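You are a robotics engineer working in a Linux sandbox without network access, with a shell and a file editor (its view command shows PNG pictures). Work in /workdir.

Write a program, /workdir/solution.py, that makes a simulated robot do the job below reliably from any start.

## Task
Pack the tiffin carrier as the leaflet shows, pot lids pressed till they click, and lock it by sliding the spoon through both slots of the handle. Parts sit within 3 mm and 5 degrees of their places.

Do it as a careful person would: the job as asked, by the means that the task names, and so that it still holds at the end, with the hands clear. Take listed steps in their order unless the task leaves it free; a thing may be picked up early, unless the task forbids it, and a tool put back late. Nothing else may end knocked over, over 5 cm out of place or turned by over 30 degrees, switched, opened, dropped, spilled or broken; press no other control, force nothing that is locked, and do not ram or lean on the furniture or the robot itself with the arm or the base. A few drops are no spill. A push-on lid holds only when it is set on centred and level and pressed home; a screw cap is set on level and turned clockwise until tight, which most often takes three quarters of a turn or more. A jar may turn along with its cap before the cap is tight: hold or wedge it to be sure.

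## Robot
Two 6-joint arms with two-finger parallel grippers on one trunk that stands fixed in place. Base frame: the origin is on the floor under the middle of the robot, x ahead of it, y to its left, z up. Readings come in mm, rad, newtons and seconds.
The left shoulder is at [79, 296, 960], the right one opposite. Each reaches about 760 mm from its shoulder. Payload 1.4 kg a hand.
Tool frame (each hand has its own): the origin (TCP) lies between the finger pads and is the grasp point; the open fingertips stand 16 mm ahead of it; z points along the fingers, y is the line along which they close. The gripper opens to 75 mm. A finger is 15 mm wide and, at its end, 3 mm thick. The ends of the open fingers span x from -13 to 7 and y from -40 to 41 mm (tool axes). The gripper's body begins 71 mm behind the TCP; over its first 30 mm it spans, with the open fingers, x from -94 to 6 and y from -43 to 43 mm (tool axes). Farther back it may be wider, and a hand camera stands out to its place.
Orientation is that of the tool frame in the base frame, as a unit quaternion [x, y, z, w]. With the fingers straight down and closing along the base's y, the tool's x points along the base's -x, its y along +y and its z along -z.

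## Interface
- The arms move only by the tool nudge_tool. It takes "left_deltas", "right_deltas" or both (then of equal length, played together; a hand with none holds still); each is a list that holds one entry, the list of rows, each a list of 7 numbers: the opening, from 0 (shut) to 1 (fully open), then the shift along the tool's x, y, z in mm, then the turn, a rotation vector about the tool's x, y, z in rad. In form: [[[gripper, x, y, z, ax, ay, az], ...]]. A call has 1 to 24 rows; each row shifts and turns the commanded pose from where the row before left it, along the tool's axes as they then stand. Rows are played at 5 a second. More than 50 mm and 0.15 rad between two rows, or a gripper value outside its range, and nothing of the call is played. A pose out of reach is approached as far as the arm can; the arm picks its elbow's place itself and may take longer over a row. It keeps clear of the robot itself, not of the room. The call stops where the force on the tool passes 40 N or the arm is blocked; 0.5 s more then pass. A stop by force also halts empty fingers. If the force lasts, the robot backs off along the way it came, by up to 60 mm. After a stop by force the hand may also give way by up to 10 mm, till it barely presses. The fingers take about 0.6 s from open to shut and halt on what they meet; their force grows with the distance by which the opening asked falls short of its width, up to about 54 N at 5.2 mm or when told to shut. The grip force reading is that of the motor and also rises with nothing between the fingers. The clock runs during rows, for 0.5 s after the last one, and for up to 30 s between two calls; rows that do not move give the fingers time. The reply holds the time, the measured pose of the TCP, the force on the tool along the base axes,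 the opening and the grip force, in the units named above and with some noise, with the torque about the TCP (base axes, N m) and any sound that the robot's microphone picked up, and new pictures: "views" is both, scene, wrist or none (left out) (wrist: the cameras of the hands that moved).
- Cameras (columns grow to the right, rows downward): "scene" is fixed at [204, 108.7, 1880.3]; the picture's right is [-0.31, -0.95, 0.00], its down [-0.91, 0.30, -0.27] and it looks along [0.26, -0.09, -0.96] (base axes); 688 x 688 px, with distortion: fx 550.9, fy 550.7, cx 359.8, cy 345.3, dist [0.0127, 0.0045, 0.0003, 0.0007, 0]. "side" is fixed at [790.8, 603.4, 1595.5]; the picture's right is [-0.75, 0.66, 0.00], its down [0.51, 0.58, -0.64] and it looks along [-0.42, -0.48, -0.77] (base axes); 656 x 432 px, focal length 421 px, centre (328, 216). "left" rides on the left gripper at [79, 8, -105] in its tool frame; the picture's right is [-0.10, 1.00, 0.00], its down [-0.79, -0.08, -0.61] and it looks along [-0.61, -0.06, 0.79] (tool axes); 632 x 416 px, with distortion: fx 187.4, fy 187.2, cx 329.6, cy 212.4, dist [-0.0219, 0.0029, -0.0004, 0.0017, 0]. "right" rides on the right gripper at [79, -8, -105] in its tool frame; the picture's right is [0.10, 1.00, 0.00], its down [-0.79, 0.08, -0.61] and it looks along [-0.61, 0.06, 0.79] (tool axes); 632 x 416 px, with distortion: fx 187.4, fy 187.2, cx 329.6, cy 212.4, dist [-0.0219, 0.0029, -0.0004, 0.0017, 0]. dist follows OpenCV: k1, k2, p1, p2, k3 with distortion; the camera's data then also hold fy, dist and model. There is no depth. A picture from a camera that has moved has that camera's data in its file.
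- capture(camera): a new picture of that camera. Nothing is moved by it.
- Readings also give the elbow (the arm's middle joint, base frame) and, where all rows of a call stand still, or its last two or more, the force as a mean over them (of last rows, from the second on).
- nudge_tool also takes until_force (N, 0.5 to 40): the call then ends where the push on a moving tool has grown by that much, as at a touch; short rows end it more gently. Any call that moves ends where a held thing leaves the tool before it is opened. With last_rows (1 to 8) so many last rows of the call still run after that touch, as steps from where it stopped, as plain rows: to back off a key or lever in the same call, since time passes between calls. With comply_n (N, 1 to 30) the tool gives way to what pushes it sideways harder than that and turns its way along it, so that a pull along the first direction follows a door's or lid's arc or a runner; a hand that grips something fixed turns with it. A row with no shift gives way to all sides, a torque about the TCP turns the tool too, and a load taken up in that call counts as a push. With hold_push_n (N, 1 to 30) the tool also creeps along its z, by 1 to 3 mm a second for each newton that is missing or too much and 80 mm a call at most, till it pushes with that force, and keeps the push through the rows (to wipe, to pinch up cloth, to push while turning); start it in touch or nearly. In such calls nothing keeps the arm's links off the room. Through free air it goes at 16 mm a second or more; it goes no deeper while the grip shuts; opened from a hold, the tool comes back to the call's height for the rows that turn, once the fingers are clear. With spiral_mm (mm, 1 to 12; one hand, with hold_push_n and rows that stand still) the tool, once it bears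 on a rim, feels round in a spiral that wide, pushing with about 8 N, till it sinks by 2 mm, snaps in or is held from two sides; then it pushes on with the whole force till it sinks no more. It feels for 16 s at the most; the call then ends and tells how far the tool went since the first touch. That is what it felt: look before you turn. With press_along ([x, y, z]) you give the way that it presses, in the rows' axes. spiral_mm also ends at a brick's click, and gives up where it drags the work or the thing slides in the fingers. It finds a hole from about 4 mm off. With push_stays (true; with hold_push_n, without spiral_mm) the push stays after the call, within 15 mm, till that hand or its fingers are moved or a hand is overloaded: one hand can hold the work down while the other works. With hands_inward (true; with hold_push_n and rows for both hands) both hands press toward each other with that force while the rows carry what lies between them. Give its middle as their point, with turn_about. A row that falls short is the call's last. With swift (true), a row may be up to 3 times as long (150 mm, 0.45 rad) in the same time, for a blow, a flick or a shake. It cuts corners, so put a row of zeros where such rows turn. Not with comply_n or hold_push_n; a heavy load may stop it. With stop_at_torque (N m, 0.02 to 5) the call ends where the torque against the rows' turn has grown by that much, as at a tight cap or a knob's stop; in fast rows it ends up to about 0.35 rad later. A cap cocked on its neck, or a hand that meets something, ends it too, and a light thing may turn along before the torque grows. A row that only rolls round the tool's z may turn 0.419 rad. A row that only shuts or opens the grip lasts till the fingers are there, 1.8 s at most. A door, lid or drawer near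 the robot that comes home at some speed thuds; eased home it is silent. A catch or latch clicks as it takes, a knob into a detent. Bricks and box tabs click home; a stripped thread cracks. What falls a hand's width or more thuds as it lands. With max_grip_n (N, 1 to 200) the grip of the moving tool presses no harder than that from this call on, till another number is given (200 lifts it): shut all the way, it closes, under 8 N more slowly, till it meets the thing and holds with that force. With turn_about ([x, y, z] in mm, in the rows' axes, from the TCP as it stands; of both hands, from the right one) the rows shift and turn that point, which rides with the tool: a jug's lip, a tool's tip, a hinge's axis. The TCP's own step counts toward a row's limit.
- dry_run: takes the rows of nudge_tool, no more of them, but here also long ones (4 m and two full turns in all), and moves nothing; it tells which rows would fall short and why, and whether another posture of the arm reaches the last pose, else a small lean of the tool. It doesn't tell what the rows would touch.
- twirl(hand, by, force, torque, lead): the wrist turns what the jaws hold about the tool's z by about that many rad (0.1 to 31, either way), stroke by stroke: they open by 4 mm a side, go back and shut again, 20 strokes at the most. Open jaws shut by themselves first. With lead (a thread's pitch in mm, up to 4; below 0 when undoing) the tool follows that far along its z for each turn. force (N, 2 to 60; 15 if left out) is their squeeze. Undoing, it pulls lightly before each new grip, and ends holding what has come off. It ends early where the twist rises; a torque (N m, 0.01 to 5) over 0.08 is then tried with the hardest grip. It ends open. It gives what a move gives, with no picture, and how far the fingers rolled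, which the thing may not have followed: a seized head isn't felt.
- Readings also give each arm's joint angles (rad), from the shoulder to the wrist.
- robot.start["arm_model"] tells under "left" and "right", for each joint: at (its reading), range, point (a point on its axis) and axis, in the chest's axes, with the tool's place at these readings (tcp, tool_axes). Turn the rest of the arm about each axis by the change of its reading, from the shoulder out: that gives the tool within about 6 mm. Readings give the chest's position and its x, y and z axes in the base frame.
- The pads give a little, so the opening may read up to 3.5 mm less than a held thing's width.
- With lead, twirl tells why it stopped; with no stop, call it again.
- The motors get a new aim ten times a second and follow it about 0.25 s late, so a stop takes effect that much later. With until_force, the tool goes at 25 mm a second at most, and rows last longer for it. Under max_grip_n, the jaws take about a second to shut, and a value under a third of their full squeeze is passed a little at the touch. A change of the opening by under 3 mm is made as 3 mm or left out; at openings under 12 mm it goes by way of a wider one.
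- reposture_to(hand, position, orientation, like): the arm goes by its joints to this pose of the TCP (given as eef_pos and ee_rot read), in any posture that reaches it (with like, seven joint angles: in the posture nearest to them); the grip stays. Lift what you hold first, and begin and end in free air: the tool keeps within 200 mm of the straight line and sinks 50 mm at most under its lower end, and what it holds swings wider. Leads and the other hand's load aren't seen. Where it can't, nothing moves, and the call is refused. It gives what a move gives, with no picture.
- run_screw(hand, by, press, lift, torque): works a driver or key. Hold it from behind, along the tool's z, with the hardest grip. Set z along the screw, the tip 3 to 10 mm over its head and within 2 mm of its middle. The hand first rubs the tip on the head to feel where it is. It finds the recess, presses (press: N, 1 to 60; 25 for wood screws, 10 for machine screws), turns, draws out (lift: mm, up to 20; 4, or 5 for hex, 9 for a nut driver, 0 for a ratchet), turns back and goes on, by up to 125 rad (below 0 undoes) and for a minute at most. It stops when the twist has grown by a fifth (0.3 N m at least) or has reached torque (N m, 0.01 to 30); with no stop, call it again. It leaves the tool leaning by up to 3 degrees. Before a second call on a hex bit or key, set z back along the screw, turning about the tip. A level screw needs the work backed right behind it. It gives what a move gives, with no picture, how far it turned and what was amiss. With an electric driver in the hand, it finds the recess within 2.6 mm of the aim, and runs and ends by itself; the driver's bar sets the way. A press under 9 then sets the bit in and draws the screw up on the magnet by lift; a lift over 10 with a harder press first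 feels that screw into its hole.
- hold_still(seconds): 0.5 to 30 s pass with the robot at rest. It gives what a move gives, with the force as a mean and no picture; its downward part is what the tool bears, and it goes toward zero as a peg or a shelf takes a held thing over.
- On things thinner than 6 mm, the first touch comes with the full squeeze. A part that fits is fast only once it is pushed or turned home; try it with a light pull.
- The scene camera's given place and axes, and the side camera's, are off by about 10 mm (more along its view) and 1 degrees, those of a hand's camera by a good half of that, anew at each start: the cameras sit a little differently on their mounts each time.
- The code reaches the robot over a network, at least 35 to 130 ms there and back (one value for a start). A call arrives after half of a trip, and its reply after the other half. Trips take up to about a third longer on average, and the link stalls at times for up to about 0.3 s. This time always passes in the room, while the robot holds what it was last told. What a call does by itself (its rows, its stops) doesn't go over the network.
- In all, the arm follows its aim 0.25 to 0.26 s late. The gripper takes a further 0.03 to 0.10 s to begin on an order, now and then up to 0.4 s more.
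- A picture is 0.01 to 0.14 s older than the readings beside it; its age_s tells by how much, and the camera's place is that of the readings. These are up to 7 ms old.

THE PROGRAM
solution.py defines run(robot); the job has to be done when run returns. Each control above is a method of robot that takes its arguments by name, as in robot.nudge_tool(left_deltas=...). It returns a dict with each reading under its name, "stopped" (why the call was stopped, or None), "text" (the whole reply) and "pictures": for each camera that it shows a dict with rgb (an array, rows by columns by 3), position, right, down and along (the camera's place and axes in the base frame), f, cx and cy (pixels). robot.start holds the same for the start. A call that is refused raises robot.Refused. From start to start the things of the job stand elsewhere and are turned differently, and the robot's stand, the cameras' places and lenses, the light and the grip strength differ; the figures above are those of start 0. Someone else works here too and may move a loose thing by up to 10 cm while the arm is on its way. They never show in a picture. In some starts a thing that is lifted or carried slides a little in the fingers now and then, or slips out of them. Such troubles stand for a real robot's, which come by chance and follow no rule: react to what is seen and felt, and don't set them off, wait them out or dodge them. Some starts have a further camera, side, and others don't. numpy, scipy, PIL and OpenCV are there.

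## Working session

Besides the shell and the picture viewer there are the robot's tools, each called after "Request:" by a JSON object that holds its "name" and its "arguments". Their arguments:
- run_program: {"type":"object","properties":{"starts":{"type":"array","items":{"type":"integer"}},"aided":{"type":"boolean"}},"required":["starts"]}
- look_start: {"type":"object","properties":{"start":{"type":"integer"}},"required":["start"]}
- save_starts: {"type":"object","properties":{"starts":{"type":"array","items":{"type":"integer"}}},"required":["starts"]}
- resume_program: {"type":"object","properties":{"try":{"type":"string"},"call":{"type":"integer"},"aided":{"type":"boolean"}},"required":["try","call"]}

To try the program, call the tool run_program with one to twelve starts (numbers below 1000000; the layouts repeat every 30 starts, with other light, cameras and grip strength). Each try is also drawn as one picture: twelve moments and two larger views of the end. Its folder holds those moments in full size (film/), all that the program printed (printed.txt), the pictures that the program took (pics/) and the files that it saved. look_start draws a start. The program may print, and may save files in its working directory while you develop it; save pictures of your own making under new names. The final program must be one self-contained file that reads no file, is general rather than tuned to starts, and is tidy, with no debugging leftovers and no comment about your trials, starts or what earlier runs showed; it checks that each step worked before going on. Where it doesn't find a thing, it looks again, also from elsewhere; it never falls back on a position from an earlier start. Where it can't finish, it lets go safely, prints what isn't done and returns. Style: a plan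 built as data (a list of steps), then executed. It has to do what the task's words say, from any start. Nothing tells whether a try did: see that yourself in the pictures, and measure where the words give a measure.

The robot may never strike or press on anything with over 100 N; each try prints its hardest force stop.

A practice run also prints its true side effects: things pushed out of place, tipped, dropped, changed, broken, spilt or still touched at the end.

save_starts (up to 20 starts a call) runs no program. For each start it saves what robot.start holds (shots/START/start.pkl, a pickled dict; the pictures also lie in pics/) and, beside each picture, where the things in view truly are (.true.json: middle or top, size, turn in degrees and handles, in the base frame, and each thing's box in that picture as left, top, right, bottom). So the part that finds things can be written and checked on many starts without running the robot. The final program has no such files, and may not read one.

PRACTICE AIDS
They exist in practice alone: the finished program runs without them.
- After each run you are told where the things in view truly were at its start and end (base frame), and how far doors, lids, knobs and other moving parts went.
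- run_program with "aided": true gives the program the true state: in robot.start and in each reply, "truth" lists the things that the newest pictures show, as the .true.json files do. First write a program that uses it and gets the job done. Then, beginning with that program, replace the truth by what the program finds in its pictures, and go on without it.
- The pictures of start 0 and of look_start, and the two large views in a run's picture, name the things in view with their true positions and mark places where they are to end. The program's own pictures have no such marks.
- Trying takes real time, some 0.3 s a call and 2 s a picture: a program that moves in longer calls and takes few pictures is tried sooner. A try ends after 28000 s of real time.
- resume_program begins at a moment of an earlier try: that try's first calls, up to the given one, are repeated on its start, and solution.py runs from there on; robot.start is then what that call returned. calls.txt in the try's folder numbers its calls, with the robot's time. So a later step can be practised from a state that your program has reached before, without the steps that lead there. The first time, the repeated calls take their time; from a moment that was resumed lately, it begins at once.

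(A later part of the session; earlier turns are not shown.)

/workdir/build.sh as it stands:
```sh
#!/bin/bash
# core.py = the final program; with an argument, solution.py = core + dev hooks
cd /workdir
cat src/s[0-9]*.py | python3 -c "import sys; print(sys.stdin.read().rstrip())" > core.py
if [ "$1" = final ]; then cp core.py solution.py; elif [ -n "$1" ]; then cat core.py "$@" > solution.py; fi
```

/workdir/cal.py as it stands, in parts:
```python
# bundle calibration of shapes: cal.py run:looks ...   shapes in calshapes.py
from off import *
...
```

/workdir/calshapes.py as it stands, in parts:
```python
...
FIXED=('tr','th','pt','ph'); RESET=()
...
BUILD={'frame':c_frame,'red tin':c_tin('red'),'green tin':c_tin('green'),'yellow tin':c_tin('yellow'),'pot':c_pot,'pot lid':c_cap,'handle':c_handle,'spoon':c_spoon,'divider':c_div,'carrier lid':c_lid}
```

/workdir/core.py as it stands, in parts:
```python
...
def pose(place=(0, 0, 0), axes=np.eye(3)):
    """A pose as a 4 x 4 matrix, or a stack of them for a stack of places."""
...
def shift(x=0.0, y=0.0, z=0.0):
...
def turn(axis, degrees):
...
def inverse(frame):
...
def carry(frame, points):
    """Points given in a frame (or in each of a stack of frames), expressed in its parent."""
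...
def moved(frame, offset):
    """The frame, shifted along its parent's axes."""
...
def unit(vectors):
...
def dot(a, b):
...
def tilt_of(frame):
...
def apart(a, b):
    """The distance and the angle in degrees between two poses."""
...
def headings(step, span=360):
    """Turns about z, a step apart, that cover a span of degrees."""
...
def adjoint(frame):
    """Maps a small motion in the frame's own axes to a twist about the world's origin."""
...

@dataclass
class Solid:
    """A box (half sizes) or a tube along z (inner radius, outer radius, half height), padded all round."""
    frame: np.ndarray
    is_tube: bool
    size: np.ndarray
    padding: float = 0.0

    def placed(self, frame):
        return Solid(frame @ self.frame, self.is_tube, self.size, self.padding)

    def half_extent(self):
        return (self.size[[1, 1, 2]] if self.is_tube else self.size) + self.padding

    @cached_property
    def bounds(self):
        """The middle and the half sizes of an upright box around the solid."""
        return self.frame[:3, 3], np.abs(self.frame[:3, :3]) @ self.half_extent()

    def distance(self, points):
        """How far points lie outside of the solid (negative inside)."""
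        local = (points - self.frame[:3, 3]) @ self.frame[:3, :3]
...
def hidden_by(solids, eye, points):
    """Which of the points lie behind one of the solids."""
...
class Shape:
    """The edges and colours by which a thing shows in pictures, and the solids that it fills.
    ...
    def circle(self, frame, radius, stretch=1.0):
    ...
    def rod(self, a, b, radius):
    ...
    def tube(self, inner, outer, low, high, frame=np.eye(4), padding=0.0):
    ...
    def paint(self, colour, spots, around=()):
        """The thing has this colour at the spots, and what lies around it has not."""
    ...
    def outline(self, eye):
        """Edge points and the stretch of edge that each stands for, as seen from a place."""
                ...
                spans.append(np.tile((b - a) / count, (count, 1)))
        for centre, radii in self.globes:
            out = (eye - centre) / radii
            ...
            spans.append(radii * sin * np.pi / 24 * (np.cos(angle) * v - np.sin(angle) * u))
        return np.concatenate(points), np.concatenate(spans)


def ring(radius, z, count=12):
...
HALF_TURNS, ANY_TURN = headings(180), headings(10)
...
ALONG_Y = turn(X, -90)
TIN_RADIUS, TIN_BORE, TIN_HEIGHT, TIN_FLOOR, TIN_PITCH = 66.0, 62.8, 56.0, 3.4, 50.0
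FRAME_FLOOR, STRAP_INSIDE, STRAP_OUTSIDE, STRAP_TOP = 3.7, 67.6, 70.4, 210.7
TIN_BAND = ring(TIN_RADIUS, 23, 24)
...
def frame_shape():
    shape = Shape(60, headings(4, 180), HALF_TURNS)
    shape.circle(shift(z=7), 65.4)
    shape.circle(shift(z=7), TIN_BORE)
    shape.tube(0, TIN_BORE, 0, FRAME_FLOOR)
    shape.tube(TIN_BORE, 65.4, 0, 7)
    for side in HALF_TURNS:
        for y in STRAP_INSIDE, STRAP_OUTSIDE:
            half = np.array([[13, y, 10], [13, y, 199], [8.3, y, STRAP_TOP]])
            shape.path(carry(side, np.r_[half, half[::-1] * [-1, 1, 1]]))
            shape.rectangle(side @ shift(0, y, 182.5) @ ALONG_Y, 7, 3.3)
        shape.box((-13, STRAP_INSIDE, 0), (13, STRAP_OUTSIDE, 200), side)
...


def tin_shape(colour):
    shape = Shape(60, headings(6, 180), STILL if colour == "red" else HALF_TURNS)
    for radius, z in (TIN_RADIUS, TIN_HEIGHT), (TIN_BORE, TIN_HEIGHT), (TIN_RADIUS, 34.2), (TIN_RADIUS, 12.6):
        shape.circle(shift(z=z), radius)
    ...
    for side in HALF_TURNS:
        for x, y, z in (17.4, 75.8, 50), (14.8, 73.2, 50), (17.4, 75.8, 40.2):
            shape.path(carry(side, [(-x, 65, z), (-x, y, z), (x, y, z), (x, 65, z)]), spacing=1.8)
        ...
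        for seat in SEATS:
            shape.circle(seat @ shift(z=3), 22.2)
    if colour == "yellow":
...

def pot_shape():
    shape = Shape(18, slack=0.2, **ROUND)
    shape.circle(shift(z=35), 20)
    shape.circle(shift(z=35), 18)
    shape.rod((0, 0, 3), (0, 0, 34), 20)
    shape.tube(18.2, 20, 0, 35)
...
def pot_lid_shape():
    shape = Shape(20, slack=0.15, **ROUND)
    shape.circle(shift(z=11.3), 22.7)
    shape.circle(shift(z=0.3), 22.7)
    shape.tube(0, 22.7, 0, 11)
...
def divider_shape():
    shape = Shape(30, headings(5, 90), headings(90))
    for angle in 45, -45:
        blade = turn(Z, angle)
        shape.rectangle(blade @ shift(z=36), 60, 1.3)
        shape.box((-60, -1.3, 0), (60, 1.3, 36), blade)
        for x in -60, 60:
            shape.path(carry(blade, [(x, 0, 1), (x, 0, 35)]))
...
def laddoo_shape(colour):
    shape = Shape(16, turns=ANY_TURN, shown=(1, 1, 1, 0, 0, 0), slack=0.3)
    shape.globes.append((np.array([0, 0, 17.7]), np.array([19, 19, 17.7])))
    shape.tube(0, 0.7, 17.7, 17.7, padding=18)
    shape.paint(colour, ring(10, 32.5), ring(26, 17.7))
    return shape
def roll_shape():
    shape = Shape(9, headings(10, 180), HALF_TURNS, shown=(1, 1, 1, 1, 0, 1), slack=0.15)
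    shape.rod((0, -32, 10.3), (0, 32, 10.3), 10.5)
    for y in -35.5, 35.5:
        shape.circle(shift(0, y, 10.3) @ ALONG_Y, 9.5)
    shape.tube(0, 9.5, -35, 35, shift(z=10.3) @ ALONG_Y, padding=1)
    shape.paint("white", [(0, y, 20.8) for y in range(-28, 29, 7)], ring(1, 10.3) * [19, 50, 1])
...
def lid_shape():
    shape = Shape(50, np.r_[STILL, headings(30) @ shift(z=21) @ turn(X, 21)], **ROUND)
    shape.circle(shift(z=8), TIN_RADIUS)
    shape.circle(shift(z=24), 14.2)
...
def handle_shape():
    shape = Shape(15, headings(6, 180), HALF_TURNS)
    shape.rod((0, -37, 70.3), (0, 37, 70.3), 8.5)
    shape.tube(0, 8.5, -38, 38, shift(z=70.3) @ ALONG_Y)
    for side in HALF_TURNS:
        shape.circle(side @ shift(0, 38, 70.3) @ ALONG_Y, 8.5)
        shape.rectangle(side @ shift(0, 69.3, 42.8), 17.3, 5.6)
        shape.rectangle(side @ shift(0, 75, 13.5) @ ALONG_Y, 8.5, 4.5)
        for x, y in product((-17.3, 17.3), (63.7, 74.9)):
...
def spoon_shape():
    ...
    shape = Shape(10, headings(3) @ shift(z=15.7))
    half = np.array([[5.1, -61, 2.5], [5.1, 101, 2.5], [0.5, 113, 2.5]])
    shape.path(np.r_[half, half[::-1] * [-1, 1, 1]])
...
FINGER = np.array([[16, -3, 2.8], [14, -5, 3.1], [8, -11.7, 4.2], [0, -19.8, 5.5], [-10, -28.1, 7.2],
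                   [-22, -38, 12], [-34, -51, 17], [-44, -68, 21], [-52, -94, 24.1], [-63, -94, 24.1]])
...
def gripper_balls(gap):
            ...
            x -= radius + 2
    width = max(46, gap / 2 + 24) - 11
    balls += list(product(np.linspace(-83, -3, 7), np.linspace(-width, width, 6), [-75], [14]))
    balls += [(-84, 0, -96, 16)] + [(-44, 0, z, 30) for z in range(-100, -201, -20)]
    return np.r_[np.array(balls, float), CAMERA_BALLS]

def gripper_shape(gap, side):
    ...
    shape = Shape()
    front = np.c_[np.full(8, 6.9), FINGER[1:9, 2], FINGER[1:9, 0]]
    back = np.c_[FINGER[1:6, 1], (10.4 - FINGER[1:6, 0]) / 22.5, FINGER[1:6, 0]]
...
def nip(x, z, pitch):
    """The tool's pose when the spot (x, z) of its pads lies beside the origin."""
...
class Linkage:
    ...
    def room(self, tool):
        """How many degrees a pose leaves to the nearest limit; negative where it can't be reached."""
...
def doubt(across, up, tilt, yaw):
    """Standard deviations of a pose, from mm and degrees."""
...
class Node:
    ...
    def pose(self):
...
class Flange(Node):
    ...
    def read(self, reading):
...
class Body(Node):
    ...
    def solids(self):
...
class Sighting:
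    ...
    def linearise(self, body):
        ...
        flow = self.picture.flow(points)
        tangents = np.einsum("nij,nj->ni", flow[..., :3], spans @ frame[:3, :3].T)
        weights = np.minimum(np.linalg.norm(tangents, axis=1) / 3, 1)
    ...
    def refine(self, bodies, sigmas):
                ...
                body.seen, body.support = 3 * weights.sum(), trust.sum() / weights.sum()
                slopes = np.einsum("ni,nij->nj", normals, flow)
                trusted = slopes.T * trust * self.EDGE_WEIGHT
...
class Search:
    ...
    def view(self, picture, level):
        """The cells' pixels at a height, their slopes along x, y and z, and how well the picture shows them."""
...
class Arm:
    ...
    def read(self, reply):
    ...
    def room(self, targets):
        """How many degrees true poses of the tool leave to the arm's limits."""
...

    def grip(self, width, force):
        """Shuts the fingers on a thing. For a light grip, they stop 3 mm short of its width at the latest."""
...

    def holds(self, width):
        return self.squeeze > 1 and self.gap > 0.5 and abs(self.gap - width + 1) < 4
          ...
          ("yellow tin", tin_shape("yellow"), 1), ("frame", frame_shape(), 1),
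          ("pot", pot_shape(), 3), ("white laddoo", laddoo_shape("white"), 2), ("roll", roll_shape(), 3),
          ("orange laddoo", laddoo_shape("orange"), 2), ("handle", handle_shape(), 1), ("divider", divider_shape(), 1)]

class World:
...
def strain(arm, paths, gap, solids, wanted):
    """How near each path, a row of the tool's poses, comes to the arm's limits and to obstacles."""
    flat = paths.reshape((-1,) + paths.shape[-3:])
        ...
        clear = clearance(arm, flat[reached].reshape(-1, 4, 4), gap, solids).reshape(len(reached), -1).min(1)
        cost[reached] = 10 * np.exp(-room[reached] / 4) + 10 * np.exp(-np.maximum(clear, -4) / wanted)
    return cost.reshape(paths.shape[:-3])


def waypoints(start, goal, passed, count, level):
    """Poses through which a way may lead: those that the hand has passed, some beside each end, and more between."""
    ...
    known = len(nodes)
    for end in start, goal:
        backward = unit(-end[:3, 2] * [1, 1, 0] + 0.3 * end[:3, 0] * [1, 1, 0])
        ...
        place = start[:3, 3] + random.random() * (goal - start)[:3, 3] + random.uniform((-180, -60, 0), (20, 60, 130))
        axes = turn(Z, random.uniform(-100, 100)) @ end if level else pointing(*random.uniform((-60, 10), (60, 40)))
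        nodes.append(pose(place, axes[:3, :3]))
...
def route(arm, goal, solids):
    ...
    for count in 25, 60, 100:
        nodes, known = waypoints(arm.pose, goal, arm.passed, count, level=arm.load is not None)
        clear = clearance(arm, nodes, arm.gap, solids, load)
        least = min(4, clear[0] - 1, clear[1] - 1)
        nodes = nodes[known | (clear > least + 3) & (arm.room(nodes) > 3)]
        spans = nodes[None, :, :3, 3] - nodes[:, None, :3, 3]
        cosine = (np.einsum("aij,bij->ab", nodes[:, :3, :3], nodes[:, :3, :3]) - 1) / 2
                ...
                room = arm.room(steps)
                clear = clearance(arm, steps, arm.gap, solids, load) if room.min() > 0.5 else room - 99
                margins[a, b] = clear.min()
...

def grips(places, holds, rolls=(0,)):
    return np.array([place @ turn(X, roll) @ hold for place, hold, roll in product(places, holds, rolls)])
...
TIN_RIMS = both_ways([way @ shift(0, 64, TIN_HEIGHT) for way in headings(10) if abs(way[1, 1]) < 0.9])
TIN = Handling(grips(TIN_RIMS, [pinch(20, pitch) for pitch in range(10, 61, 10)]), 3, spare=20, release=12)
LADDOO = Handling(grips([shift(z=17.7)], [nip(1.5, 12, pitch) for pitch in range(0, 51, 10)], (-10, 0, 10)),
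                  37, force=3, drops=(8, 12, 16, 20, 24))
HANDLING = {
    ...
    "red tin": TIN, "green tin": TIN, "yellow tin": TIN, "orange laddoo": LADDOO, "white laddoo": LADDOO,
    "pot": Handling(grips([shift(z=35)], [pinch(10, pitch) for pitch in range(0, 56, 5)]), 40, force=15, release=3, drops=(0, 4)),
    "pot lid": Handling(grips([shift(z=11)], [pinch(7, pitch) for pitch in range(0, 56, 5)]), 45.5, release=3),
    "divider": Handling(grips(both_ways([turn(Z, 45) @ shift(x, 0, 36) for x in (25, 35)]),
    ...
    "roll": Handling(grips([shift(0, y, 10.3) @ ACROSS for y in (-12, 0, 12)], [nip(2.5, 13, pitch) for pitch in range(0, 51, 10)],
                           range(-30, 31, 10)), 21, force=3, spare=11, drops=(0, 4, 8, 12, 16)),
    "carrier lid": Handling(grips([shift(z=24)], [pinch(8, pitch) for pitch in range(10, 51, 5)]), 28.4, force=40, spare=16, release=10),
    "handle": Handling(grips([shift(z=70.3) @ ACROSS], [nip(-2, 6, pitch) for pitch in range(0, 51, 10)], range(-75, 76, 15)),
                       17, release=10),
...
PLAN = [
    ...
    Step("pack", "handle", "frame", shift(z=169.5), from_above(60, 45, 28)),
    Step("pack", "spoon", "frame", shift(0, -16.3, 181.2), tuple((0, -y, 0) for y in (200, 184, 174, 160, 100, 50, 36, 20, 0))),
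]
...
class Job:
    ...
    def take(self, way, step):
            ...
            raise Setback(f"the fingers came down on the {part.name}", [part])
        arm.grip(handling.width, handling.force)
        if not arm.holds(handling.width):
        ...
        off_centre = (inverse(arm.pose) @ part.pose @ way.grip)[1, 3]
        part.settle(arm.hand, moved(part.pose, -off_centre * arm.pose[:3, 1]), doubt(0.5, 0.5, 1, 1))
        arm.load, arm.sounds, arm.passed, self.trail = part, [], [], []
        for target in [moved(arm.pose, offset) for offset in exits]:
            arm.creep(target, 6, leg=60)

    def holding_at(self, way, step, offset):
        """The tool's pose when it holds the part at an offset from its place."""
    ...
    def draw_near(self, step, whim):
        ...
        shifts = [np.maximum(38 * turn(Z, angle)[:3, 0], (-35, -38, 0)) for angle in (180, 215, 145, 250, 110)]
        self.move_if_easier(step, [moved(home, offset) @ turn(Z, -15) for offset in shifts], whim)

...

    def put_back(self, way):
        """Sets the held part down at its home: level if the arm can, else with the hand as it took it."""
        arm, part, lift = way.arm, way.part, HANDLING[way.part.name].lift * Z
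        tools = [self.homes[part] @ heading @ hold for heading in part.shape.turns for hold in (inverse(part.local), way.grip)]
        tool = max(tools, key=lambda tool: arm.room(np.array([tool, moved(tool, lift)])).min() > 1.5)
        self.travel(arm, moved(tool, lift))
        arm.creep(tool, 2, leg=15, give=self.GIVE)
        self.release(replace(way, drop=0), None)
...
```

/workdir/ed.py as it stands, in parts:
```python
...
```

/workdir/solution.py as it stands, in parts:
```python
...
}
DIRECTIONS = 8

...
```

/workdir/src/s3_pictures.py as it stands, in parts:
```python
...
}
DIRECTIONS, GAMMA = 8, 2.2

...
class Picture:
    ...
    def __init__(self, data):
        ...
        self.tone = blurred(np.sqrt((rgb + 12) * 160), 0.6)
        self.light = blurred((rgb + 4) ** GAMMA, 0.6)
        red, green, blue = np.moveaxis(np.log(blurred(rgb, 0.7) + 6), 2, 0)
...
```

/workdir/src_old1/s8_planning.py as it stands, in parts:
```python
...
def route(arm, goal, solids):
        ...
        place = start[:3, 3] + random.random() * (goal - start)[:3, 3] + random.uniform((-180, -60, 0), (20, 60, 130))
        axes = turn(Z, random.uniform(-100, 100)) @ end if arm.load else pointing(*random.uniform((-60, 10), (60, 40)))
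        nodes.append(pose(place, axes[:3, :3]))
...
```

```bash
cd /workdir && export OMP_NUM_THREADS=1 && cat > cal2.py <<'E'
# shape parameters from many looks; the poses of each look are marginalised
from off import *
from types import SimpleNamespace as NS
print=core._print
exec(open('calshapes.py').read())
P.update(fr=65.4,fri=62.8,frz=7,si=67.6,so=70.4,stw=8.3,st=210.7,slz=182.5,slh=3.3,tri=62.8,b1=34.2,b0=12.6,lw=17.4,lwi=14.8,lo=75.8,lb=40.2,rz=6.4,pri=18,ch=11.3,cb=.3,cr2=22.7,
  hi=63.7,ho=74.9,hw=17.3,ht=42.8,bl=25.5,by=-88.2,lr=18.7,lz=17.3,qr=10.5,qz=10.3,ql=35.5,qe=9.5,pr2=20,tr2=66,ft=0,fx=0,gy=0,gx=0)
def c_cap(p):
    s=Shape(); s.circle(shift(z=p.ch),p.cr); s.circle(shift(z=p.cb),p.cr2); s.tube(0,22.7,0,11); return s
def c_lad(p):
    s=Shape(); s.globes.append((np.array([0,0,p.lz]),np.full(3,p.lr))); s.solids=laddoo_shape('white').solids; return s
def c_roll(p):
    s=Shape(); s.rod((0,-32,p.qz),(0,32,p.qz),p.qr); s.solids=roll_shape().solids
    for y in -p.ql,p.ql: s.circle(shift(0,y,p.qz)@ALONG_Y,p.qe)
    return s
def c_pot(p):
    s=Shape(); s.circle(shift(z=p.ph),p.pr); s.circle(shift(z=p.ph),p.pri); s.rod((0,0,3),(0,0,34),p.pr2); s.solids=pot_shape().solids; return s
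BUILD.update({'pot lid':c_cap,'orange laddoo':c_lad,'white laddoo':c_lad,'roll':c_roll,'pot':c_pot})
P={k:float(x)+1e-4 for k,x in P.items()}; K=[k for k in P if k not in FIXED]; P0=dict(P)
looks=[]
for run in '026_start52 026_start35 026_start31 026_start37 024_start0 024_start13 024_start22 024_start9'.split():
    N=len(glob.glob(rdir(run)+'/L*.pkl'))
    for n in range(4+len(looks)%3,N,4):
        w0,a0,_,_=look(run,n,False)
        if a0 is None: continue
        w,arm,p,_=look(run,n); p.rgb=p.hues=None; p.tone=p.tone.astype(np.float16); p.light=(p.light/8).astype(np.float16); p.free=p.free.astype(np.uint8)
        looks.append((w,arm,p,[b.parent is None and tilt_of(b.pose)<2 for b in w0.bodies]))
print(len(looks))
for it in range(3):
    S={n:f(NS(**P)) for n,f in BUILD.items()}; D={n:{} for n in BUILD}; eye=np.array([100,30,80.])
    for k in K:
        for n,f in BUILD.items():
            s=f(NS(**{**P,k:P[k]+1e-3})); a,b=s.outline(eye)[0],S[n].outline(eye)[0]
            if a.shape==b.shape and np.abs(a-b).max()>1e-6: D[n][k]=s
    H=np.zeros((len(K),len(K))); g=np.zeros(len(K)); sup={}
    for w,arm,p,flat in looks:
        keep=p.tone,p.light,p.free; p.tone,p.light,p.free=(x.astype(np.float32) for x in keep)
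        E=p.pose[:3,3]; solids=w.solids(); items=[]
        for b,fl in zip(w.bodies,flat):
            if b.name not in BUILD or b.seen<80 or b.support<.25 or np.linalg.norm(b.pose[:3,3]-E)>400: continue
            e=carry(inverse(b.pose),E); pts,sp=S[b.name].outline(e); W=carry(b.pose,pts); ok=p.shows(W)&~hidden_by(solids,E,W)
            if ok.sum()>10: items.append((b,fl,pts[ok],sp[ok],{k:(s.outline(e)[0]-pts)[ok]*1e3 for k,s in D[b.name].items()}))
        nb=len(items); n=6+6*nb+len(K); sig=np.concatenate([doubt(.01,2,1,.001)]+[doubt(3,.25,.15,3) if it_[1] else doubt(3,3,1.5,3) for it_ in items]); x=np.zeros(6+6*nb)
        for s in (1.,.8,.7,.7) if nb else ():
            A=np.zeros((n,n)); r=np.zeros(n)
            for i,(b,fl,pts,sp,d) in enumerate(items):
                F=b.pose; W=carry(F,pts); fl_=p.flow(W); t=np.einsum('nij,nj->ni',fl_[...,:3],sp@F[:3,:3].T); wt=np.minimum(np.linalg.norm(t,axis=1)/3,1); nr=unit(t[:,::-1]*[1,-1])
                sl=np.einsum('ni,nij->nj',nr,fl_); J=np.zeros((len(pts),n)); J[:,:6]=sl@adjoint(pose(E)); J[:,6+6*i:12+6*i]=sl@adjoint(F)
                for k,dp in d.items(): J[:,6+6*nb+K.index(k)]=dot(sl[:,:3],dp@F[:3,:3].T)
                pre=J[:,:6+6*nb]@x; off,cl=p.edges_across(p.project(W)+nr*pre[:,None],nr,3); near=cl*np.exp(-.5*(off/s)**2); tot=near.sum(1); tr=wt*np.minimum(tot,1)*tot/(tot+.15)
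                A+=J.T*tr@J; r+=J.T@(tr*(pre+dot(near,off)/np.maximum(tot,1e-9)))
                if s==.7: sup.setdefault(b.name,[]).append(tr.sum()/wt.sum())
            m=6+6*nb; A[:m,:m]+=np.diag(.2/sig**2); x=np.linalg.solve(A[:m,:m],r[:m])
        if nb: G_=np.linalg.solve(A[:m,:m],A[:m,m:]); H+=A[m:,m:]-A[m:,:m]@G_; g+=r[m:]-G_.T@r[:m]
        p.tone,p.light,p.free=keep
    d=np.linalg.solve(H+3*np.eye(len(K)),g)*1.4
    for k,dd in zip(K,d): P[k]+=dd
    print(it,{k[:7]:round(float(np.mean(x)),3) for k,x in sup.items()})
sd=np.sqrt(np.diag(np.linalg.inv(H+3*np.eye(len(K)))))
print(' '.join(f'{k}={P[k]:.2f}({P[k]-P0[k]:+.2f}~{s:.2f})' for k,s in zip(K,sd) if s<.5))
E
time python3 cal2.py
```

```text
305
0 {'carrier': 0.516, 'red tin': 0.406, 'green t': 0.425, 'yellow ': 0.441, 'pot lid': 0.458, 'spoon': 0.535, 'frame': 0.395, 'pot': 0.388, 'handle': 0.406, 'divider': 0.466, 'orange ': 0.436, 'white l': 0.495, 'roll': 0.434}
1 {'carrier': 0.519, 'red tin': 0.415, 'green t': 0.437, 'yellow ': 0.451, 'pot lid': 0.476, 'spoon': 0.541, 'frame': 0.393, 'pot': 0.398, 'handle': 0.436, 'divider': 0.49, 'orange ': 0.437, 'white l': 0.495, 'roll': 0.54}
2 {'carrier': 0.519, 'red tin': 0.416, 'green t': 0.438, 'yellow ': 0.45, 'pot lid': 0.48, 'spoon': 0.541, 'frame': 0.396, 'pot': 0.4, 'handle': 0.439, 'divider': 0.491, 'orange ': 0.437, 'white l': 0.494, 'roll': 0.508}
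fr=65.12(-0.28~0.08) fri=62.64(-0.16~0.09) frz=6.35(-0.65~0.09) frb=66.21(+0.21~0.09) si=67.86(+0.26~0.07) so=70.74(+0.34~0.07) sw=12.92(-0.08~0.02) stz=198.58(-0.42~0.21) stw=7.93(-0.37~0.08) st=210.69(-0.01~0.17) slz=183.40(+0.90~0.15) slw=7.11(+0.11~0.04) slh=3.33(+0.03~0.04) tri=62.92(+0.12~0.01) b1=34.33(+0.13~0.01) b0=12.23(-0.37~0.02) lw=17.33(-0.07~0.02) lwi=15.05(+0.25~0.02) lo=75.81(+0.01~0.01) li=73.36(+0.16~0.01) lt=49.99(-0.01~0.01) lb=40.23(+0.03~0.02) rr=22.20(-0.00~0.03) rz=7.83(+1.43~0.07) rs=34.04(+0.04~0.05) pr=19.66(-0.34~0.03) cr=22.34(-0.36~0.07) ch=11.60(+0.30~0.30) hz=70.15(-0.15~0.14) hr=8.86(+0.36~0.02) hl=38.02(+0.02~0.08) hw=17.36(+0.06~0.04) hi=63.83(+0.13~0.12) ho=74.69(-0.21~0.14) ht=42.78(-0.02~0.17) hsz=13.85(+0.35~0.24) hsw=8.07(-0.43~0.10) hsh=4.22(-0.28~0.10) hiz=22.02(+0.02~0.22) pw=4.97(-0.13~0.02) p1=101.80(+0.80~0.47) p2=114.35(+1.35~0.48) by=-88.72(-0.52~0.44) bz=3.91(-0.09~0.14) bl=25.30(-0.20~0.11) bw=17.08(+0.08~0.07) dl=59.26(-0.74~0.29) dt=1.20(-0.10~0.01) dh=35.83(-0.17~0.32) kr=14.12(-0.08~0.05) kz=24.21(+0.21~0.21) kd=8.46(+0.46~0.22) cb=0.05(-0.25~0.33) cr2=22.69(-0.01~0.08) lr=18.78(+0.08~0.07) lz=16.93(-0.37~0.39) qr=10.34(-0.16~0.05) qz=10.89(+0.59~0.43) ql=35.00(-0.50~0.16) qe=9.94(+0.44~0.17) pr2=19.79(-0.21~0.04)
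real	1m16.529s
user	1m6.115s
sys	0m2.241s
```

```bash
cd /workdir && export OMP_NUM_THREADS=1 && python3 - <<'E'
from ed import *
sub('3','(rgb + 4) ** GAMMA','(rgb + 4) ** 2.2'); sub('3','DIRECTIONS, GAMMA = 8, 2.2','DIRECTIONS = 8')
cut('1','        for centre, radii in self.globes:','        return np.concatenate(points)','''        for centre, radius in self.globes:
            out = unit(eye - centre)
            cos = min(0.9, radius / np.linalg.norm(eye - centre))
            sin = np.sqrt(1 - cos ** 2)
            u = unit(np.cross(out, [0.31, 0.83, 0.02]))
            v = np.cross(out, u)
            angle = np.arange(48)[:, None] * np.pi / 24
            rim = centre + radius * (cos * out + sin * (np.cos(angle) * u + np.sin(angle) * v))
            points.append(rim[rim[:, 2] > 0])
            spans.append(radius * sin * np.pi / 24 * (np.cos(angle) * v - np.sin(angle) * u)[rim[:, 2] > 0])
''')
sub('2','66.0, 62.8, 56.0','66.0, 62.9, 56.0'); sub('2','3.7, 67.6, 70.4, 210.7','3.7, 67.8, 70.6, 210.7')
sub('2','''    shape.circle(shift(z=7), 65.4)
    shape.circle(shift(z=7), TIN_BORE)
''','''    shape.circle(shift(z=6.5), 65.2)
    shape.circle(shift(z=6.5), 62.7)
''')
sub('2','TIN_BORE, 65.4, 0, 7','TIN_BORE, 65.2, 0, 6.5'); sub('2','[8.3, y, STRAP_TOP]','[8, y, STRAP_TOP]'); sub('2','shift(0, y, 182.5)','shift(0, y, 183.1)')
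sub('2','(TIN_RADIUS, 34.2), (TIN_RADIUS, 12.6)','(TIN_RADIUS, 34.3), (TIN_RADIUS, 12.3)'); sub('2','(14.8, 73.2, 50)','(15, 73.3, 50)'); sub('2','seat @ shift(z=3), 22.2','seat @ shift(z=4.4), 22.2')
sub('2','''    shape.circle(shift(z=35), 20)
''','''    shape.circle(shift(z=35), 19.7)
'''); sub('2','(0, 0, 34), 20)','(0, 0, 34), 19.8)')
sub('2','shift(z=11.3), 22.7','shift(z=11.5), 22.4'); sub('2','shift(z=0.3), 22.7','shift(z=0.1), 22.7')
sub('2','shift(z=36), 60, 1.3','shift(z=36), 59.5, 1.2'); sub('2','for x in -60, 60:','for x in -59.5, 59.5:'); sub('2','''headings(5, 90), headings(90))''','''headings(5, 90), headings(90), slack=0.2)''')
sub('2','''(np.array([0, 0, 17.7]), np.array([19, 19, 17.7])))
    shape.tube(0, 0.7, 17.7, 17.7, padding=18)
    shape.paint(colour, ring(10, 32.5), ring(26, 17.7))''','''(17.1 * Z, 18.75))
    shape.tube(0, 0.3, 17.3, 17.3, padding=18.3)
    shape.paint(colour, ring(10, 32.5), ring(26, 17.1))''')
sub('2','(0, 32, 10.3), 10.5)','(0, 32, 10.3), 10.35)'); sub('2','for y in -35.5, 35.5:','for y in -35.1, 35.1:'); sub('2','@ ALONG_Y, 9.5)\n','@ ALONG_Y, 9.9)\n')
sub('2','shape.tube(0, 9.5, -35, 35,','shape.tube(0, 9.3, -34.5, 34.5,')
sub('2','shape.circle(shift(z=8), TIN_RADIUS)','shape.circle(shift(z=8.3), TIN_RADIUS)')
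sub('2','(0, 37, 70.3), 8.5)','(0, 37, 70.3), 8.85)'); sub('2','shift(0, 38, 70.3) @ ALONG_Y, 8.5)','shift(0, 38, 70.3) @ ALONG_Y, 8.85)'); sub('2','shift(0, 75, 13.5) @ ALONG_Y, 8.5, 4.5','shift(0, 74.8, 13.7) @ ALONG_Y, 8.1, 4.2')
sub('2','[[5.1, -61, 2.5], [5.1, 101, 2.5], [0.5, 113, 2.5]]','[[5, -61, 2.5], [5, 101.5, 2.5], [0.5, 113.5, 2.5]]')
sub('2','FINGER[1:9, 2], FINGER[1:9, 0]]','FINGER[1:9, 2] + 0.15, FINGER[1:9, 0]]')
sub('2','''    width = max(46, gap / 2 + 24) - 11
    balls += list(product(np.linspace(-83, -3, 7), np.linspace(-width, width, 6), [-75], [14]))
''','''    width = max(46, gap / 2 + 24)
    balls += list(product(np.linspace(-83, -3, 7), np.linspace(11 - width, width - 11, 6), [-75], [14]))
    balls += list(product((-91, 5), (3 - width, width - 3), (-64, -75, -85), [6]))
''')
sub('9','shift(0, -16.3, 181.2)','shift(0, -16.3, 181.6)'); sub('9','grips([shift(z=17.7)]','grips([shift(z=17.3)]')
E
./build.sh; python3 cmp.py 026_start52; cat sc.py | head -20
```

```text
leaflet 57 [0.434, 0.444, 0.058] 0.13
pot lid 38 [0.423, 0.405, -0.061] 0.2
spoon 30 [0.44, 0.485, -0.012] 0.2
carrier lid 20 [0.412, 0.37, 0.225] 0.2
frame 63 [0.313, 0.323, -0.191] 0.3
pot 50 [0.354, 0.356, -0.027] 0.24
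roll 19 [0.389, 0.341, 0.102] 0.17
handle 49 [0.36, 0.395, -0.173] 0.31
divider 27 [0.365, 0.417, -0.126] 0.2
fingers 72 [0.481, 0.464, -0.013] 0.05
red tin 44 [0.344, 0.352, -0.275] 0.31
yellow tin 38 [0.356, 0.394, -0.121] 0.26
orange laddoo 5 [0.386, 0.399, -0.191] 0.2
green tin 50 [0.338, 0.358, -0.057] 0.3
white laddoo 7 [0.418, 0.447, -0.049] 0.21
# feasibility scan: sc.py dx,dy,yaw starts
from off import *
class Fake:
    def __init__(s,L): s.start=L[0][2]
def load(st):
    L=pickle.load(open(f'runs/008_start{st}/log.pkl','rb')); job=Job(Fake(L)); w=job.world
    w.belief,w.bodies,w.scene,A=pickle.load(open(f'v/w{st}.pkl','rb')); job.frame=w['frame']
    for a,n in zip(w.arms,A): a.flange,a.hand,a.camera,a.fingers=n; a.belief=w.belief
    for a in w.arms: a.flange.read(a.flange.reading_for(a.parking()))
    return job,w
if __name__=='__main__':
  for st in map(int,sys.argv[2:]):
    job,w=load(st); dx,dy,yw=map(float,sys.argv[1].split(',')); F=job.frame; F.local=moved(F.local,(dx,dy,0))@turn(Z,yw); out=''
    for step in PLAN:
        parts=[b for b in w.bodies if b.name==step.name and b.parent is None]
        try: way=job.choose(step,parts); part=way.part; out+=f' {step.name[:2]}{way.arm.side[0].upper()}{way.cost-.5*way.drop:.0f}'+(f'/{way.drop}' if way.drop else '')
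        except Setback as e: part=parts[0]; out+=f' {step.name[:2]}--'
        part.settle(w[step.base],job.goal(step),np.zeros(6))
    print(f'{st:2}',out,flush=True)
```

```bash
cd /workdir && export OMP_NUM_THREADS=1 && python3 - <<'E'
from ed import *
sub('2','STILL if colour == "red" else HALF_TURNS)','STILL if colour == "red" else HALF_TURNS, slack=0.5)')
# planning
sub('8','''    """How near each path, a row of the tool's poses, comes to the arm's limits and to obstacles."""''',
 '''    """How near each path, a row of the tool's poses, comes to the arm's limits, to obstacles and to a level view."""''')
sub('8','''        cost[reached] = 10 * np.exp(-room[reached] / 4) + 10 * np.exp(-np.maximum(clear, -4) / wanted)
''','''        slope = flat[reached, 0, 2, :3] @ unit(arm.camera.local[:3, 3])
        cost[reached] = 10 * np.exp(-room[reached] / 4) + 10 * np.exp(-np.maximum(clear, -4) / wanted) + 4 * np.exp(-10 * slope)
''')
cut('8','def waypoints','    for end in start, goal:','''def waypoints(arm, goal, count):
    """Poses through which a way may lead, and which of them the hand has passed before.

    The others lie beside each end, on arcs about the shoulder, and at random between the ends.
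    """
    start, shoulder = arm.pose, pose(arm.linkage.base)
    random, nodes = np.random.default_rng(count), [start, goal]
    for frame in arm.passed[:-40:-1]:
        if all(sum(apart(frame, node)) > 8 for node in nodes):
            nodes.append(frame)
    known = len(nodes)
    sweep = np.diff([np.degrees(np.arctan2(*(end - shoulder)[1::-1, 3])) for end in (start, goal)])[0]
    for (end, sign), part in product(((start, 1), (goal, -1)), (1 / 3, 2 / 3, 1)):
        nodes.append(shoulder @ turn(Z, sign * part * sweep) @ inverse(shoulder) @ end)
''')
sub('8','@ end if level else pointing','@ end if arm.load else pointing')
sub('8','waypoints(arm.pose, goal, arm.passed, count, level=arm.load is not None)','waypoints(arm, goal, count)')
sub('8','''        nodes = nodes[known | (clear > least + 3) & (arm.room(nodes) > 3)]
''','''        room = arm.room(nodes)
        nodes, tightest = nodes[known | (clear > least + 3) & (room > 3)], min(0.5, room[0] - 0.5)
''')
sub('8','if room.min() > 0.5 else room - 99','if room.min() > tightest else room - 99')
# gripping
cut('7','    def grip(self','    def holds','''    def grip(self, opening, force):
        """Shuts the fingers on a thing, as far as an opening or a force. A call that ends early is made again."""
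        self.opening = opening
        try:
            self.play([self.command] * 2, max_grip_n=force)
        except Setback:
            self.play([self.command] * 2)

''')
cut('9','@dataclass\nclass Handling','def grips','''@dataclass
class Handling:
    """The tool's poses on a part to choose from, and the part's width between the pads.

    The fingers shut as far as `shut` or `force` lets them, and the part may then lie `unsure` mm off. They are `spare`
    wider than the part as they come and `release` wider as they leave. Where they don't fit in beside it, they let
    it go from the least of the `drops` that gives them room. It sits right if it leans by less than `lean` degrees.
    """
    grips: np.ndarray
    width: float
    shut: float = 0.0
    force: float = 200.0
    unsure: float = 0.6
    spare: float = 12.0
    release: float = 4.0
    drops: tuple = (0,)
    lift: float = 55.0
    lean: float = 5.0


''')
sub('9','3, spare=20, release=12)','3, spare=20, release=12, lean=2.6)')
sub('9','''for pitch in range(0, 51, 10)], (-10, 0, 10)),
                  37, force=3, drops''','''for pitch in range(0, 51, 5)]),
                  37, shut=34, force=3, unsure=1.6, drops''')
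sub('9','''range(0, 56, 5)]), 40, force=15, release=3, drops=(0, 4))''','''range(0, 56, 5)]),
                    40, shut=37, force=15, release=3, drops=(0, 4))''')
sub('9','21, force=3, spare=11','21, shut=18.6, spare=11')
sub('9','''range(10, 51, 5)]), 28.4, force=40, spare=16, release=10)''','''range(10, 51, 5)]),
                            28.4, force=40, spare=16, release=10, lean=2.6)''')
sub('9','arm.grip(handling.width, handling.force)','arm.grip(handling.shut, handling.force)')
sub('9','''-off_centre * arm.pose[:3, 1]), doubt(0.5, 0.5, 1, 1))''','''-off_centre * arm.pose[:3, 1]), doubt(handling.unsure, handling.unsure, 1, 1))''')
sub('9','''            arm.creep(target, 6, leg=60)
''','''            arm.creep(target, 6, leg=60)
        self.watch(arm, part)
''')
cut('9','    def put_back','        self.travel(arm, moved(tool, lift))','''    def put_back(self, way):
        """Sets the held part down at its home: level if the arm can, else with the hand as it took it."""
        arm, part, lift = way.arm, way.part, HANDLING[way.part.name].lift * Z
        tools = self.homes[part] @ part.shape.turns @ np.array([inverse(part.local), way.grip])[:, None]
        costs = strain(arm, np.stack([tools, moved(tools, lift)], 2), arm.gap + 8, self.world.solids(part), 4) + [[0], [3]]
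        tool = tools.reshape(-1, 4, 4)[costs.argmin()]
''')
sub('9','@ turn(Z, -15) for offset in shifts','@ turn(Z, -18) for offset in shifts')
E
./build.sh; (V=1 python3 sc3.py 0 1 3 4 5 8 > v/a.txt & V=1 python3 sc3.py 13 16 18 22 25 29 > v/b.txt; wait); cat v/a.txt v/b.txt | grep -E "START|tin|orange|white|reach|NOWAY|frame" | sed 's/\[.*//' | cut -c1-90
```

```text
START 0 
   frame l c1 d0 h1 p30 r0 r31 c11 > h-17 p30 r0 r34 c25.0 
   red tin l c3 d0 h60 p30 r-0 r46 c9 > h43 p30 r0 r49 c4.5 
   orange  r c21 d24 h0 p45 r0 r66 c6 > h53 p45 r0 r29 c1.4 
   orange  r c43 d24 h0 p50 r0 r66 c6 > h-27 p50 r0 r12 c-1.5 
   white l r c22 d24 h30 p45 r-0 r52 c6 > h-7 p45 r0 r11 c2.4 
   white l r c20 d24 h10 p35 r0 r70 c6 > h3 p35 r0 r17 c1.6 
START 1 
   frame r c2 d0 h-1 p40 r0 r26 c11 > h-19 p40 r-0 r40 c25.0 
   red tin l c10 d0 h29 p50 r0 r53 c7 > h11 p50 r0 r33 c6.8 
   orange  r c22 d24 h0 p45 r-0 r67 c6 > h51 p45 r0 r45 c1.3 
   orange  r c25 d24 h-10 p50 r0 r59 c6 > h-39 p50 r-0 r31 c1.3 
   white l r c17 d24 h0 p40 r-0 r63 c6 > h-19 p40 r-0 r24 c4.2 
   white l r c15 d20 h-10 p35 r0 r23 c6 > h-19 p35 r-0 r37 c2.9 
START 3 
   frame l c5 d0 h1 p40 r0 r19 c11 > h-17 p40 r0 r23 c25.0 
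   red tin l c5 d0 h51 p40 r0 r55 c9 > h33 p40 r0 r36 c7.2 
   orange  r c23 d24 h-10 p45 r-0 r65 c6 > h53 p45 r0 r21 c1.3 
   orange  r c44 d24 h0 p50 r-0 r57 c6 > h-27 p50 r0 r17 c-1.5 
   white l r c23 d24 h-20 p45 r-0 r63 c6 > h-7 p45 r0 r10 c2.4 
   white l r c20 d24 h0 p35 r-0 r26 c6 > h-7 p35 r0 r11 c3.2 
START 4 
   frame r c1 d0 h2 p30 r0 r34 c11 > h-16 p30 r-0 r41 c25.0 
   red tin r c6 d0 h47 p50 r0 r12 c8 > h34 p50 r0 r64 c5.5 
   orange  r c21 d24 h-20 p45 r0 r68 c6 > h54 p45 r0 r55 c1.3 
   orange  r c16 d24 h70 p10 r-0 r28 c6 > h74 p10 r0 r28 c4.0 
   white l r c15 d20 h-20 p20 r-0 r38 c6 > h-16 p20 r-0 r22 c3.1 
   white l r c15 d20 h-20 p30 r-0 r28 c6 > h-16 p30 r-0 r53 c3.0 
START 5 
   frame r c2 d0 h-1 p40 r-0 r39 c11 > h-19 p40 r-0 r47 c25.0 
   red tin l c6 d0 h-60 p40 r0 r40 c9 > h-79 p40 r-0 r36 c3.4 
   orange  r c23 d24 h-20 p45 r0 r66 c6 > h51 p45 r0 r55 c1.3 
   orange  r c27 d24 h-0 p50 r0 r69 c6 > h-39 p50 r-0 r29 c1.3 
   white l r c16 d24 h-0 p35 r-0 r65 c6 > h-19 p35 r-0 r25 c4.2 
   white l r c15 d20 h-10 p25 r0 r23 c6 > h-19 p25 r-0 r31 c3.1 
START 8 
   red tin l c2 d0 h-70 p30 r-0 r27 c9 > h-70 p30 r-0 r42 c13.4 
   orange  r c22 d24 h0 p45 r-0 r70 c6 > h70 p45 r0 r26 c1.4 
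   orange  r c25 d24 h-20 p50 r-0 r55 c6 > h-20 p50 r0 r29 c1.4 
   white l r c18 d24 h-20 p45 r-0 r63 c6 > h0 p45 r0 r20 c4.2 
   white l r c15 d20 h0 p35 r0 r60 c6 > h0 p35 r0 r26 c2.9 
START 13 
   frame r c2 d0 h-0 p40 r-0 r33 c11 > h-18 p40 r-0 r47 c25.0 
   red tin l c11 d0 h31 p50 r0 r46 c7 > h12 p50 r-0 r28 c6.8 
   orange  r c22 d24 h0 p45 r-0 r65 c6 > h52 p45 r-0 r51 c1.3 
   orange  r c25 d24 h-10 p50 r-0 r54 c6 > h-38 p50 r-0 r30 c1.3 
   white l r c16 d24 h-20 p35 r-0 r48 c6 > h-18 p35 r-0 r23 c4.2 
   white l r c16 d20 h-20 p35 r-0 r16 c6 > h-18 p35 r-0 r46 c2.9 
START 16 
   frame r c1 d0 h-1 p40 r-0 r41 c11 > h-19 p40 r-0 r49 c25.0 
   red tin l c3 d0 h-71 p40 r0 r36 c9 > h-89 p40 r-0 r37 c15.4 
   orange  r c21 d24 h0 p45 r-0 r68 c6 > h51 p45 r0 r55 c1.3 
   orange  r c24 d24 h-10 p50 r-0 r67 c6 > h-39 p50 r-0 r30 c1.2 
   white l r c16 d20 h-20 p30 r-0 r68 c6 > h-19 p30 r-0 r20 c2.3 
   white l r c15 d20 h-10 p25 r0 r24 c6 > h-19 p25 r-0 r34 c3.1 
START 18 
   red tin l c2 d0 h-80 p40 r0 r22 c9 > h-80 p40 r-0 r51 c10.7 
   orange  r c22 d24 h-20 p45 r0 r66 c6 > h70 p45 r-0 r47 c1.3 
   orange  r c16 d24 h-10 p10 r0 r53 c6 > h90 p10 r0 r18 c4.1 
   white l r c15 d20 h-40 p25 r0 r67 c6 > h-0 p25 r-0 r25 c2.8 
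   white l r c15 d20 h-20 p25 r0 r48 c6 > h-0 p25 r-0 r52 c3.1 
START 22 
   red tin l c1 d0 h-70 p30 r-0 r18 c9 > h-70 p30 r-0 r57 c13.4 
   orange  r c23 d24 h0 p45 r0 r69 c6 > h70 p45 r0 r39 c1.4 
   orange  r c29 d24 h-10 p50 r-0 r53 c6 > h-20 p50 r0 r31 c1.3 
   white l r c17 d24 h-20 p40 r-0 r64 c6 > h-0 p40 r0 r22 c4.2 
   white l r c15 d20 h-10 p30 r-0 r68 c6 > h-0 p30 r0 r28 c3.0 
START 25 
   frame r c2 d0 h0 p40 r-0 r23 c11 > h-18 p40 r-0 r38 c25.0 
   red tin l c10 d0 h-29 p50 r0 r56 c7 > h-48 p50 r-0 r34 c2.7 
   orange  r c21 d24 h-20 p45 r-0 r66 c6 > h52 p45 r-0 r43 c1.2 
   orange  r c24 d24 h-0 p50 r0 r53 c6 > h-38 p50 r-0 r30 c1.3 
   white l r c17 d24 h-20 p40 r-0 r62 c6 > h-18 p40 r-0 r21 c4.2 
   white l r c15 d20 h-10 p35 r-0 r17 c6 > h-18 p35 r-0 r34 c2.8 
START 29 
   frame l c5 d0 h1 p50 r0 r32 c11 > h-17 p50 r0 r38 c25.0 
   red tin l c5 d0 h-41 p40 r0 r48 c9 > h-57 p40 r0 r38 c2.7 
   orange  r c23 d24 h-20 p45 r-0 r65 c6 > h53 p45 r0 r37 c1.3 
   orange  r c27 d24 h0 p50 r0 r60 c6 > h-37 p50 r0 r25 c1.4 
   white l r c18 d24 h-30 p40 r-0 r65 c6 > h-17 p40 r0 r14 c4.2 
   white l r c15 d20 h-10 p35 r0 r27 c6 > h-17 p35 r0 r26 c2.9 
```

```bash
cd /workdir && export OMP_NUM_THREADS=1 && cat > t4.py <<'E'
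from why import *
H=HANDLING['orange laddoo']; g0=H.grips
for st,pl,aw in (0,(-35,0,-18),0),(3,(-35,-22,-18),1),(1,(-35,0,-18),0),(8,(0,0,0),0):
  for k in 12,13:
    job,w=upto(st,pl,k,aw)
    for rolls,drops in ((0,),(24,)),((0,),(32,)),((-5,0,5),(24,)),((-10,0,10),(24,)):
        H.grips=grips([shift(z=17.3)],[nip(1.5,12,p) for p in range(0,51,5)],rolls); H.drops=drops
        step=PLAN[k]; way=job.choose(step); print(st,k,detail(job,step,way)[10:],'||',why(w,way.arm,moved(job.goal(step)@way.put_turn@way.grip,way.drop*Z),H.width+H.release,way.part).rsplit('|',1)[0])
E
python3 t4.py
```

```text
0 12 c22 d24 h0 p45 r0 r66 c6 > h53 p45 r0 r23 c1.4 || divider 1.4 [6 -22 12 2] | frame 6.9 [-81 24 -49 4] 
0 12 c21 d32 h0 p45 r0 r66 c6 > h53 p45 r0 r22 c6.7 || divider 6.7 [6 -22 16 1] | frame 9.2 [-81 24 -49 4] 
0 12 c18 d24 h10 p45 r-5 r65 c6 > h63 p45 r-5 r23 c3.7 || divider 3.7 [6 -22 12 2] | frame 5.4 [20 0 -120 7] 
0 12 c18 d24 h30 p40 r-10 r67 c6 > h63 p40 r-10 r17 c3.0 || frame 3.0 [-91 -24 -56 4] | divider 3.6 [5 23 4 2] 
0 13 c34 d24 h-50 p50 r0 r4 c6 > h-37 p50 r0 r66 c1.3 || green tin 1.3 [4 -24 -12 4] | divider 1.8 [3 22 16 1] 
0 13 c33 d32 h-50 p50 r0 r4 c6 > h-87 p50 r-0 r28 c6.8 || divider 6.8 [6 22 16 1] | frame 10.1 [5 43 -85 6] 
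0 13 c32 d24 h-50 p50 r5 r4 c6 > h-87 p50 r5 r30 c2.1 || divider 2.1 [6 22 16 1] | green tin 9.3 [-10 -23 8 2] 
0 13 c29 d24 h-60 p50 r10 r6 c6 > h-87 p50 r10 r32 c3.0 || divider 3.0 [6 22 16 1] | green tin 8.1 [-14 -23 4 2] 
3 12 c23 d24 h-10 p45 r-0 r65 c6 > h53 p45 r0 r23 c1.3 || divider 1.3 [6 -22 12 2] | frame 6.8 [-81 24 -49 4] 
3 12 c22 d32 h-10 p45 r-0 r65 c6 > h53 p45 r0 r22 c6.7 || divider 6.7 [6 -22 16 1] | frame 9.1 [-81 24 -49 4] 
3 12 c19 d24 h20 p40 r-5 r68 c6 > h63 p40 r-5 r13 c3.5 || divider 3.5 [6 -22 16 1] | frame 5.6 [30 0 -120 7] 
3 12 c18 d24 h10 p40 r-10 r72 c6 > h63 p40 r-10 r18 c2.9 || frame 2.9 [-91 -24 -56 4] | divider 3.7 [5 23 4 2] 
3 13 c44 d24 h0 p50 r-0 r57 c6 > h-27 p50 r0 r19 c-1.5 || frame -1.5 [-83 -35 -75 14] | green tin -0.9 [4 -24 -12 4] 
3 13 c30 d32 h0 p50 r-0 r57 c6 > h-27 p50 r0 r18 c2.0 || frame 2.0 [-55 -27 -49 6] | green tin 2.6 [5 -23 0 3] 
3 13 c30 d24 h0 p50 r-5 r56 c6 > h-27 p50 r-5 r10 c1.2 || green tin 1.2 [5 -24 -8 3] | divider 2.5 [-1 22 16 1] 
3 13 c25 d24 h0 p45 r-10 r46 c6 > h-17 p45 r-10 r10 c1.8 || divider 1.8 [6 23 8 2] | green tin 1.9 [5 -24 -4 3] 
1 12 c22 d24 h0 p45 r-0 r67 c6 > h51 p45 r0 r43 c1.3 || divider 1.3 [6 -22 12 2] | frame 6.9 [-81 24 -49 4] 
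1 12 c21 d32 h0 p45 r-0 r67 c6 > h51 p45 r0 r42 c6.7 || divider 6.7 [6 -22 16 1] | frame 9.2 [-81 24 -49 4] 
1 12 c17 d24 h-30 p40 r-5 r57 c6 > h61 p40 r-5 r34 c3.4 || divider 3.4 [6 -22 16 1] | frame 5.7 [30 0 -120 7] 
1 12 c17 d24 h-10 p40 r-10 r66 c6 > h61 p40 r-10 r39 c3.0 || frame 3.0 [-91 -24 -56 4] | divider 3.6 [5 23 4 2] 
1 13 c25 d24 h-10 p50 r0 r59 c6 > h-39 p50 r-0 r30 c1.3 || green tin 1.3 [4 -24 -12 4] | divider 1.9 [3 22 16 1] 
1 13 c26 d32 h-10 p50 r0 r59 c6 > h-39 p50 r-0 r30 c3.2 || frame 3.2 [-79 -25 -49 4] | green tin 4.0 [-5 -22 12 2] 
1 13 c22 d24 h0 p45 r-5 r50 c6 > h-39 p45 r-5 r18 c1.5 || divider 1.5 [-1 22 16 1] | frame 1.7 [-83 -35 -75 14] 
1 13 c19 d24 h10 p40 r-10 r43 c6 > h-19 p40 r-10 r28 c2.0 || divider 2.0 [6 23 8 2] | green tin 2.5 [5 -23 0 3] 
8 12 c22 d24 h0 p45 r-0 r70 c6 > h70 p45 r0 r26 c1.4 || divider 1.4 [6 -22 12 2] | frame 6.9 [-81 24 -49 4] 
8 12 c21 d32 h0 p45 r-0 r70 c6 > h70 p45 r0 r25 c6.7 || divider 6.7 [6 -22 16 1] | frame 9.2 [-81 24 -49 4] 
8 12 c18 d24 h30 p40 r-5 r59 c6 > h80 p40 r-5 r17 c3.5 || divider 3.5 [6 -22 16 1] | frame 5.7 [30 0 -120 7] 
8 12 c18 d24 h30 p40 r-10 r64 c6 > h80 p40 r-10 r24 c3.0 || frame 3.0 [-91 -24 -56 4] | divider 3.6 [5 23 4 2] 
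8 13 c25 d24 h0 p50 r-0 r60 c6 > h-20 p50 r0 r29 c1.4 || green tin 1.4 [4 -24 -12 4] | divider 1.8 [3 22 16 1] 
8 13 c26 d32 h0 p50 r-0 r60 c6 > h-20 p50 r0 r28 c3.3 || frame 3.3 [-79 -25 -49 4] | green tin 4.1 [-5 -22 12 2] 
8 13 c22 d24 h-10 p45 r-5 r62 c6 > h-20 p45 r-5 r15 c1.5 || divider 1.5 [-1 22 16 1] | frame 1.7 [-83 -35 -75 14] 
8 13 c19 d24 h-10 p40 r-10 r58 c6 > h0 p40 r-10 r22 c1.9 || divider 1.9 [6 23 8 2] | green tin 2.5 [5 -23 0 3] 
```

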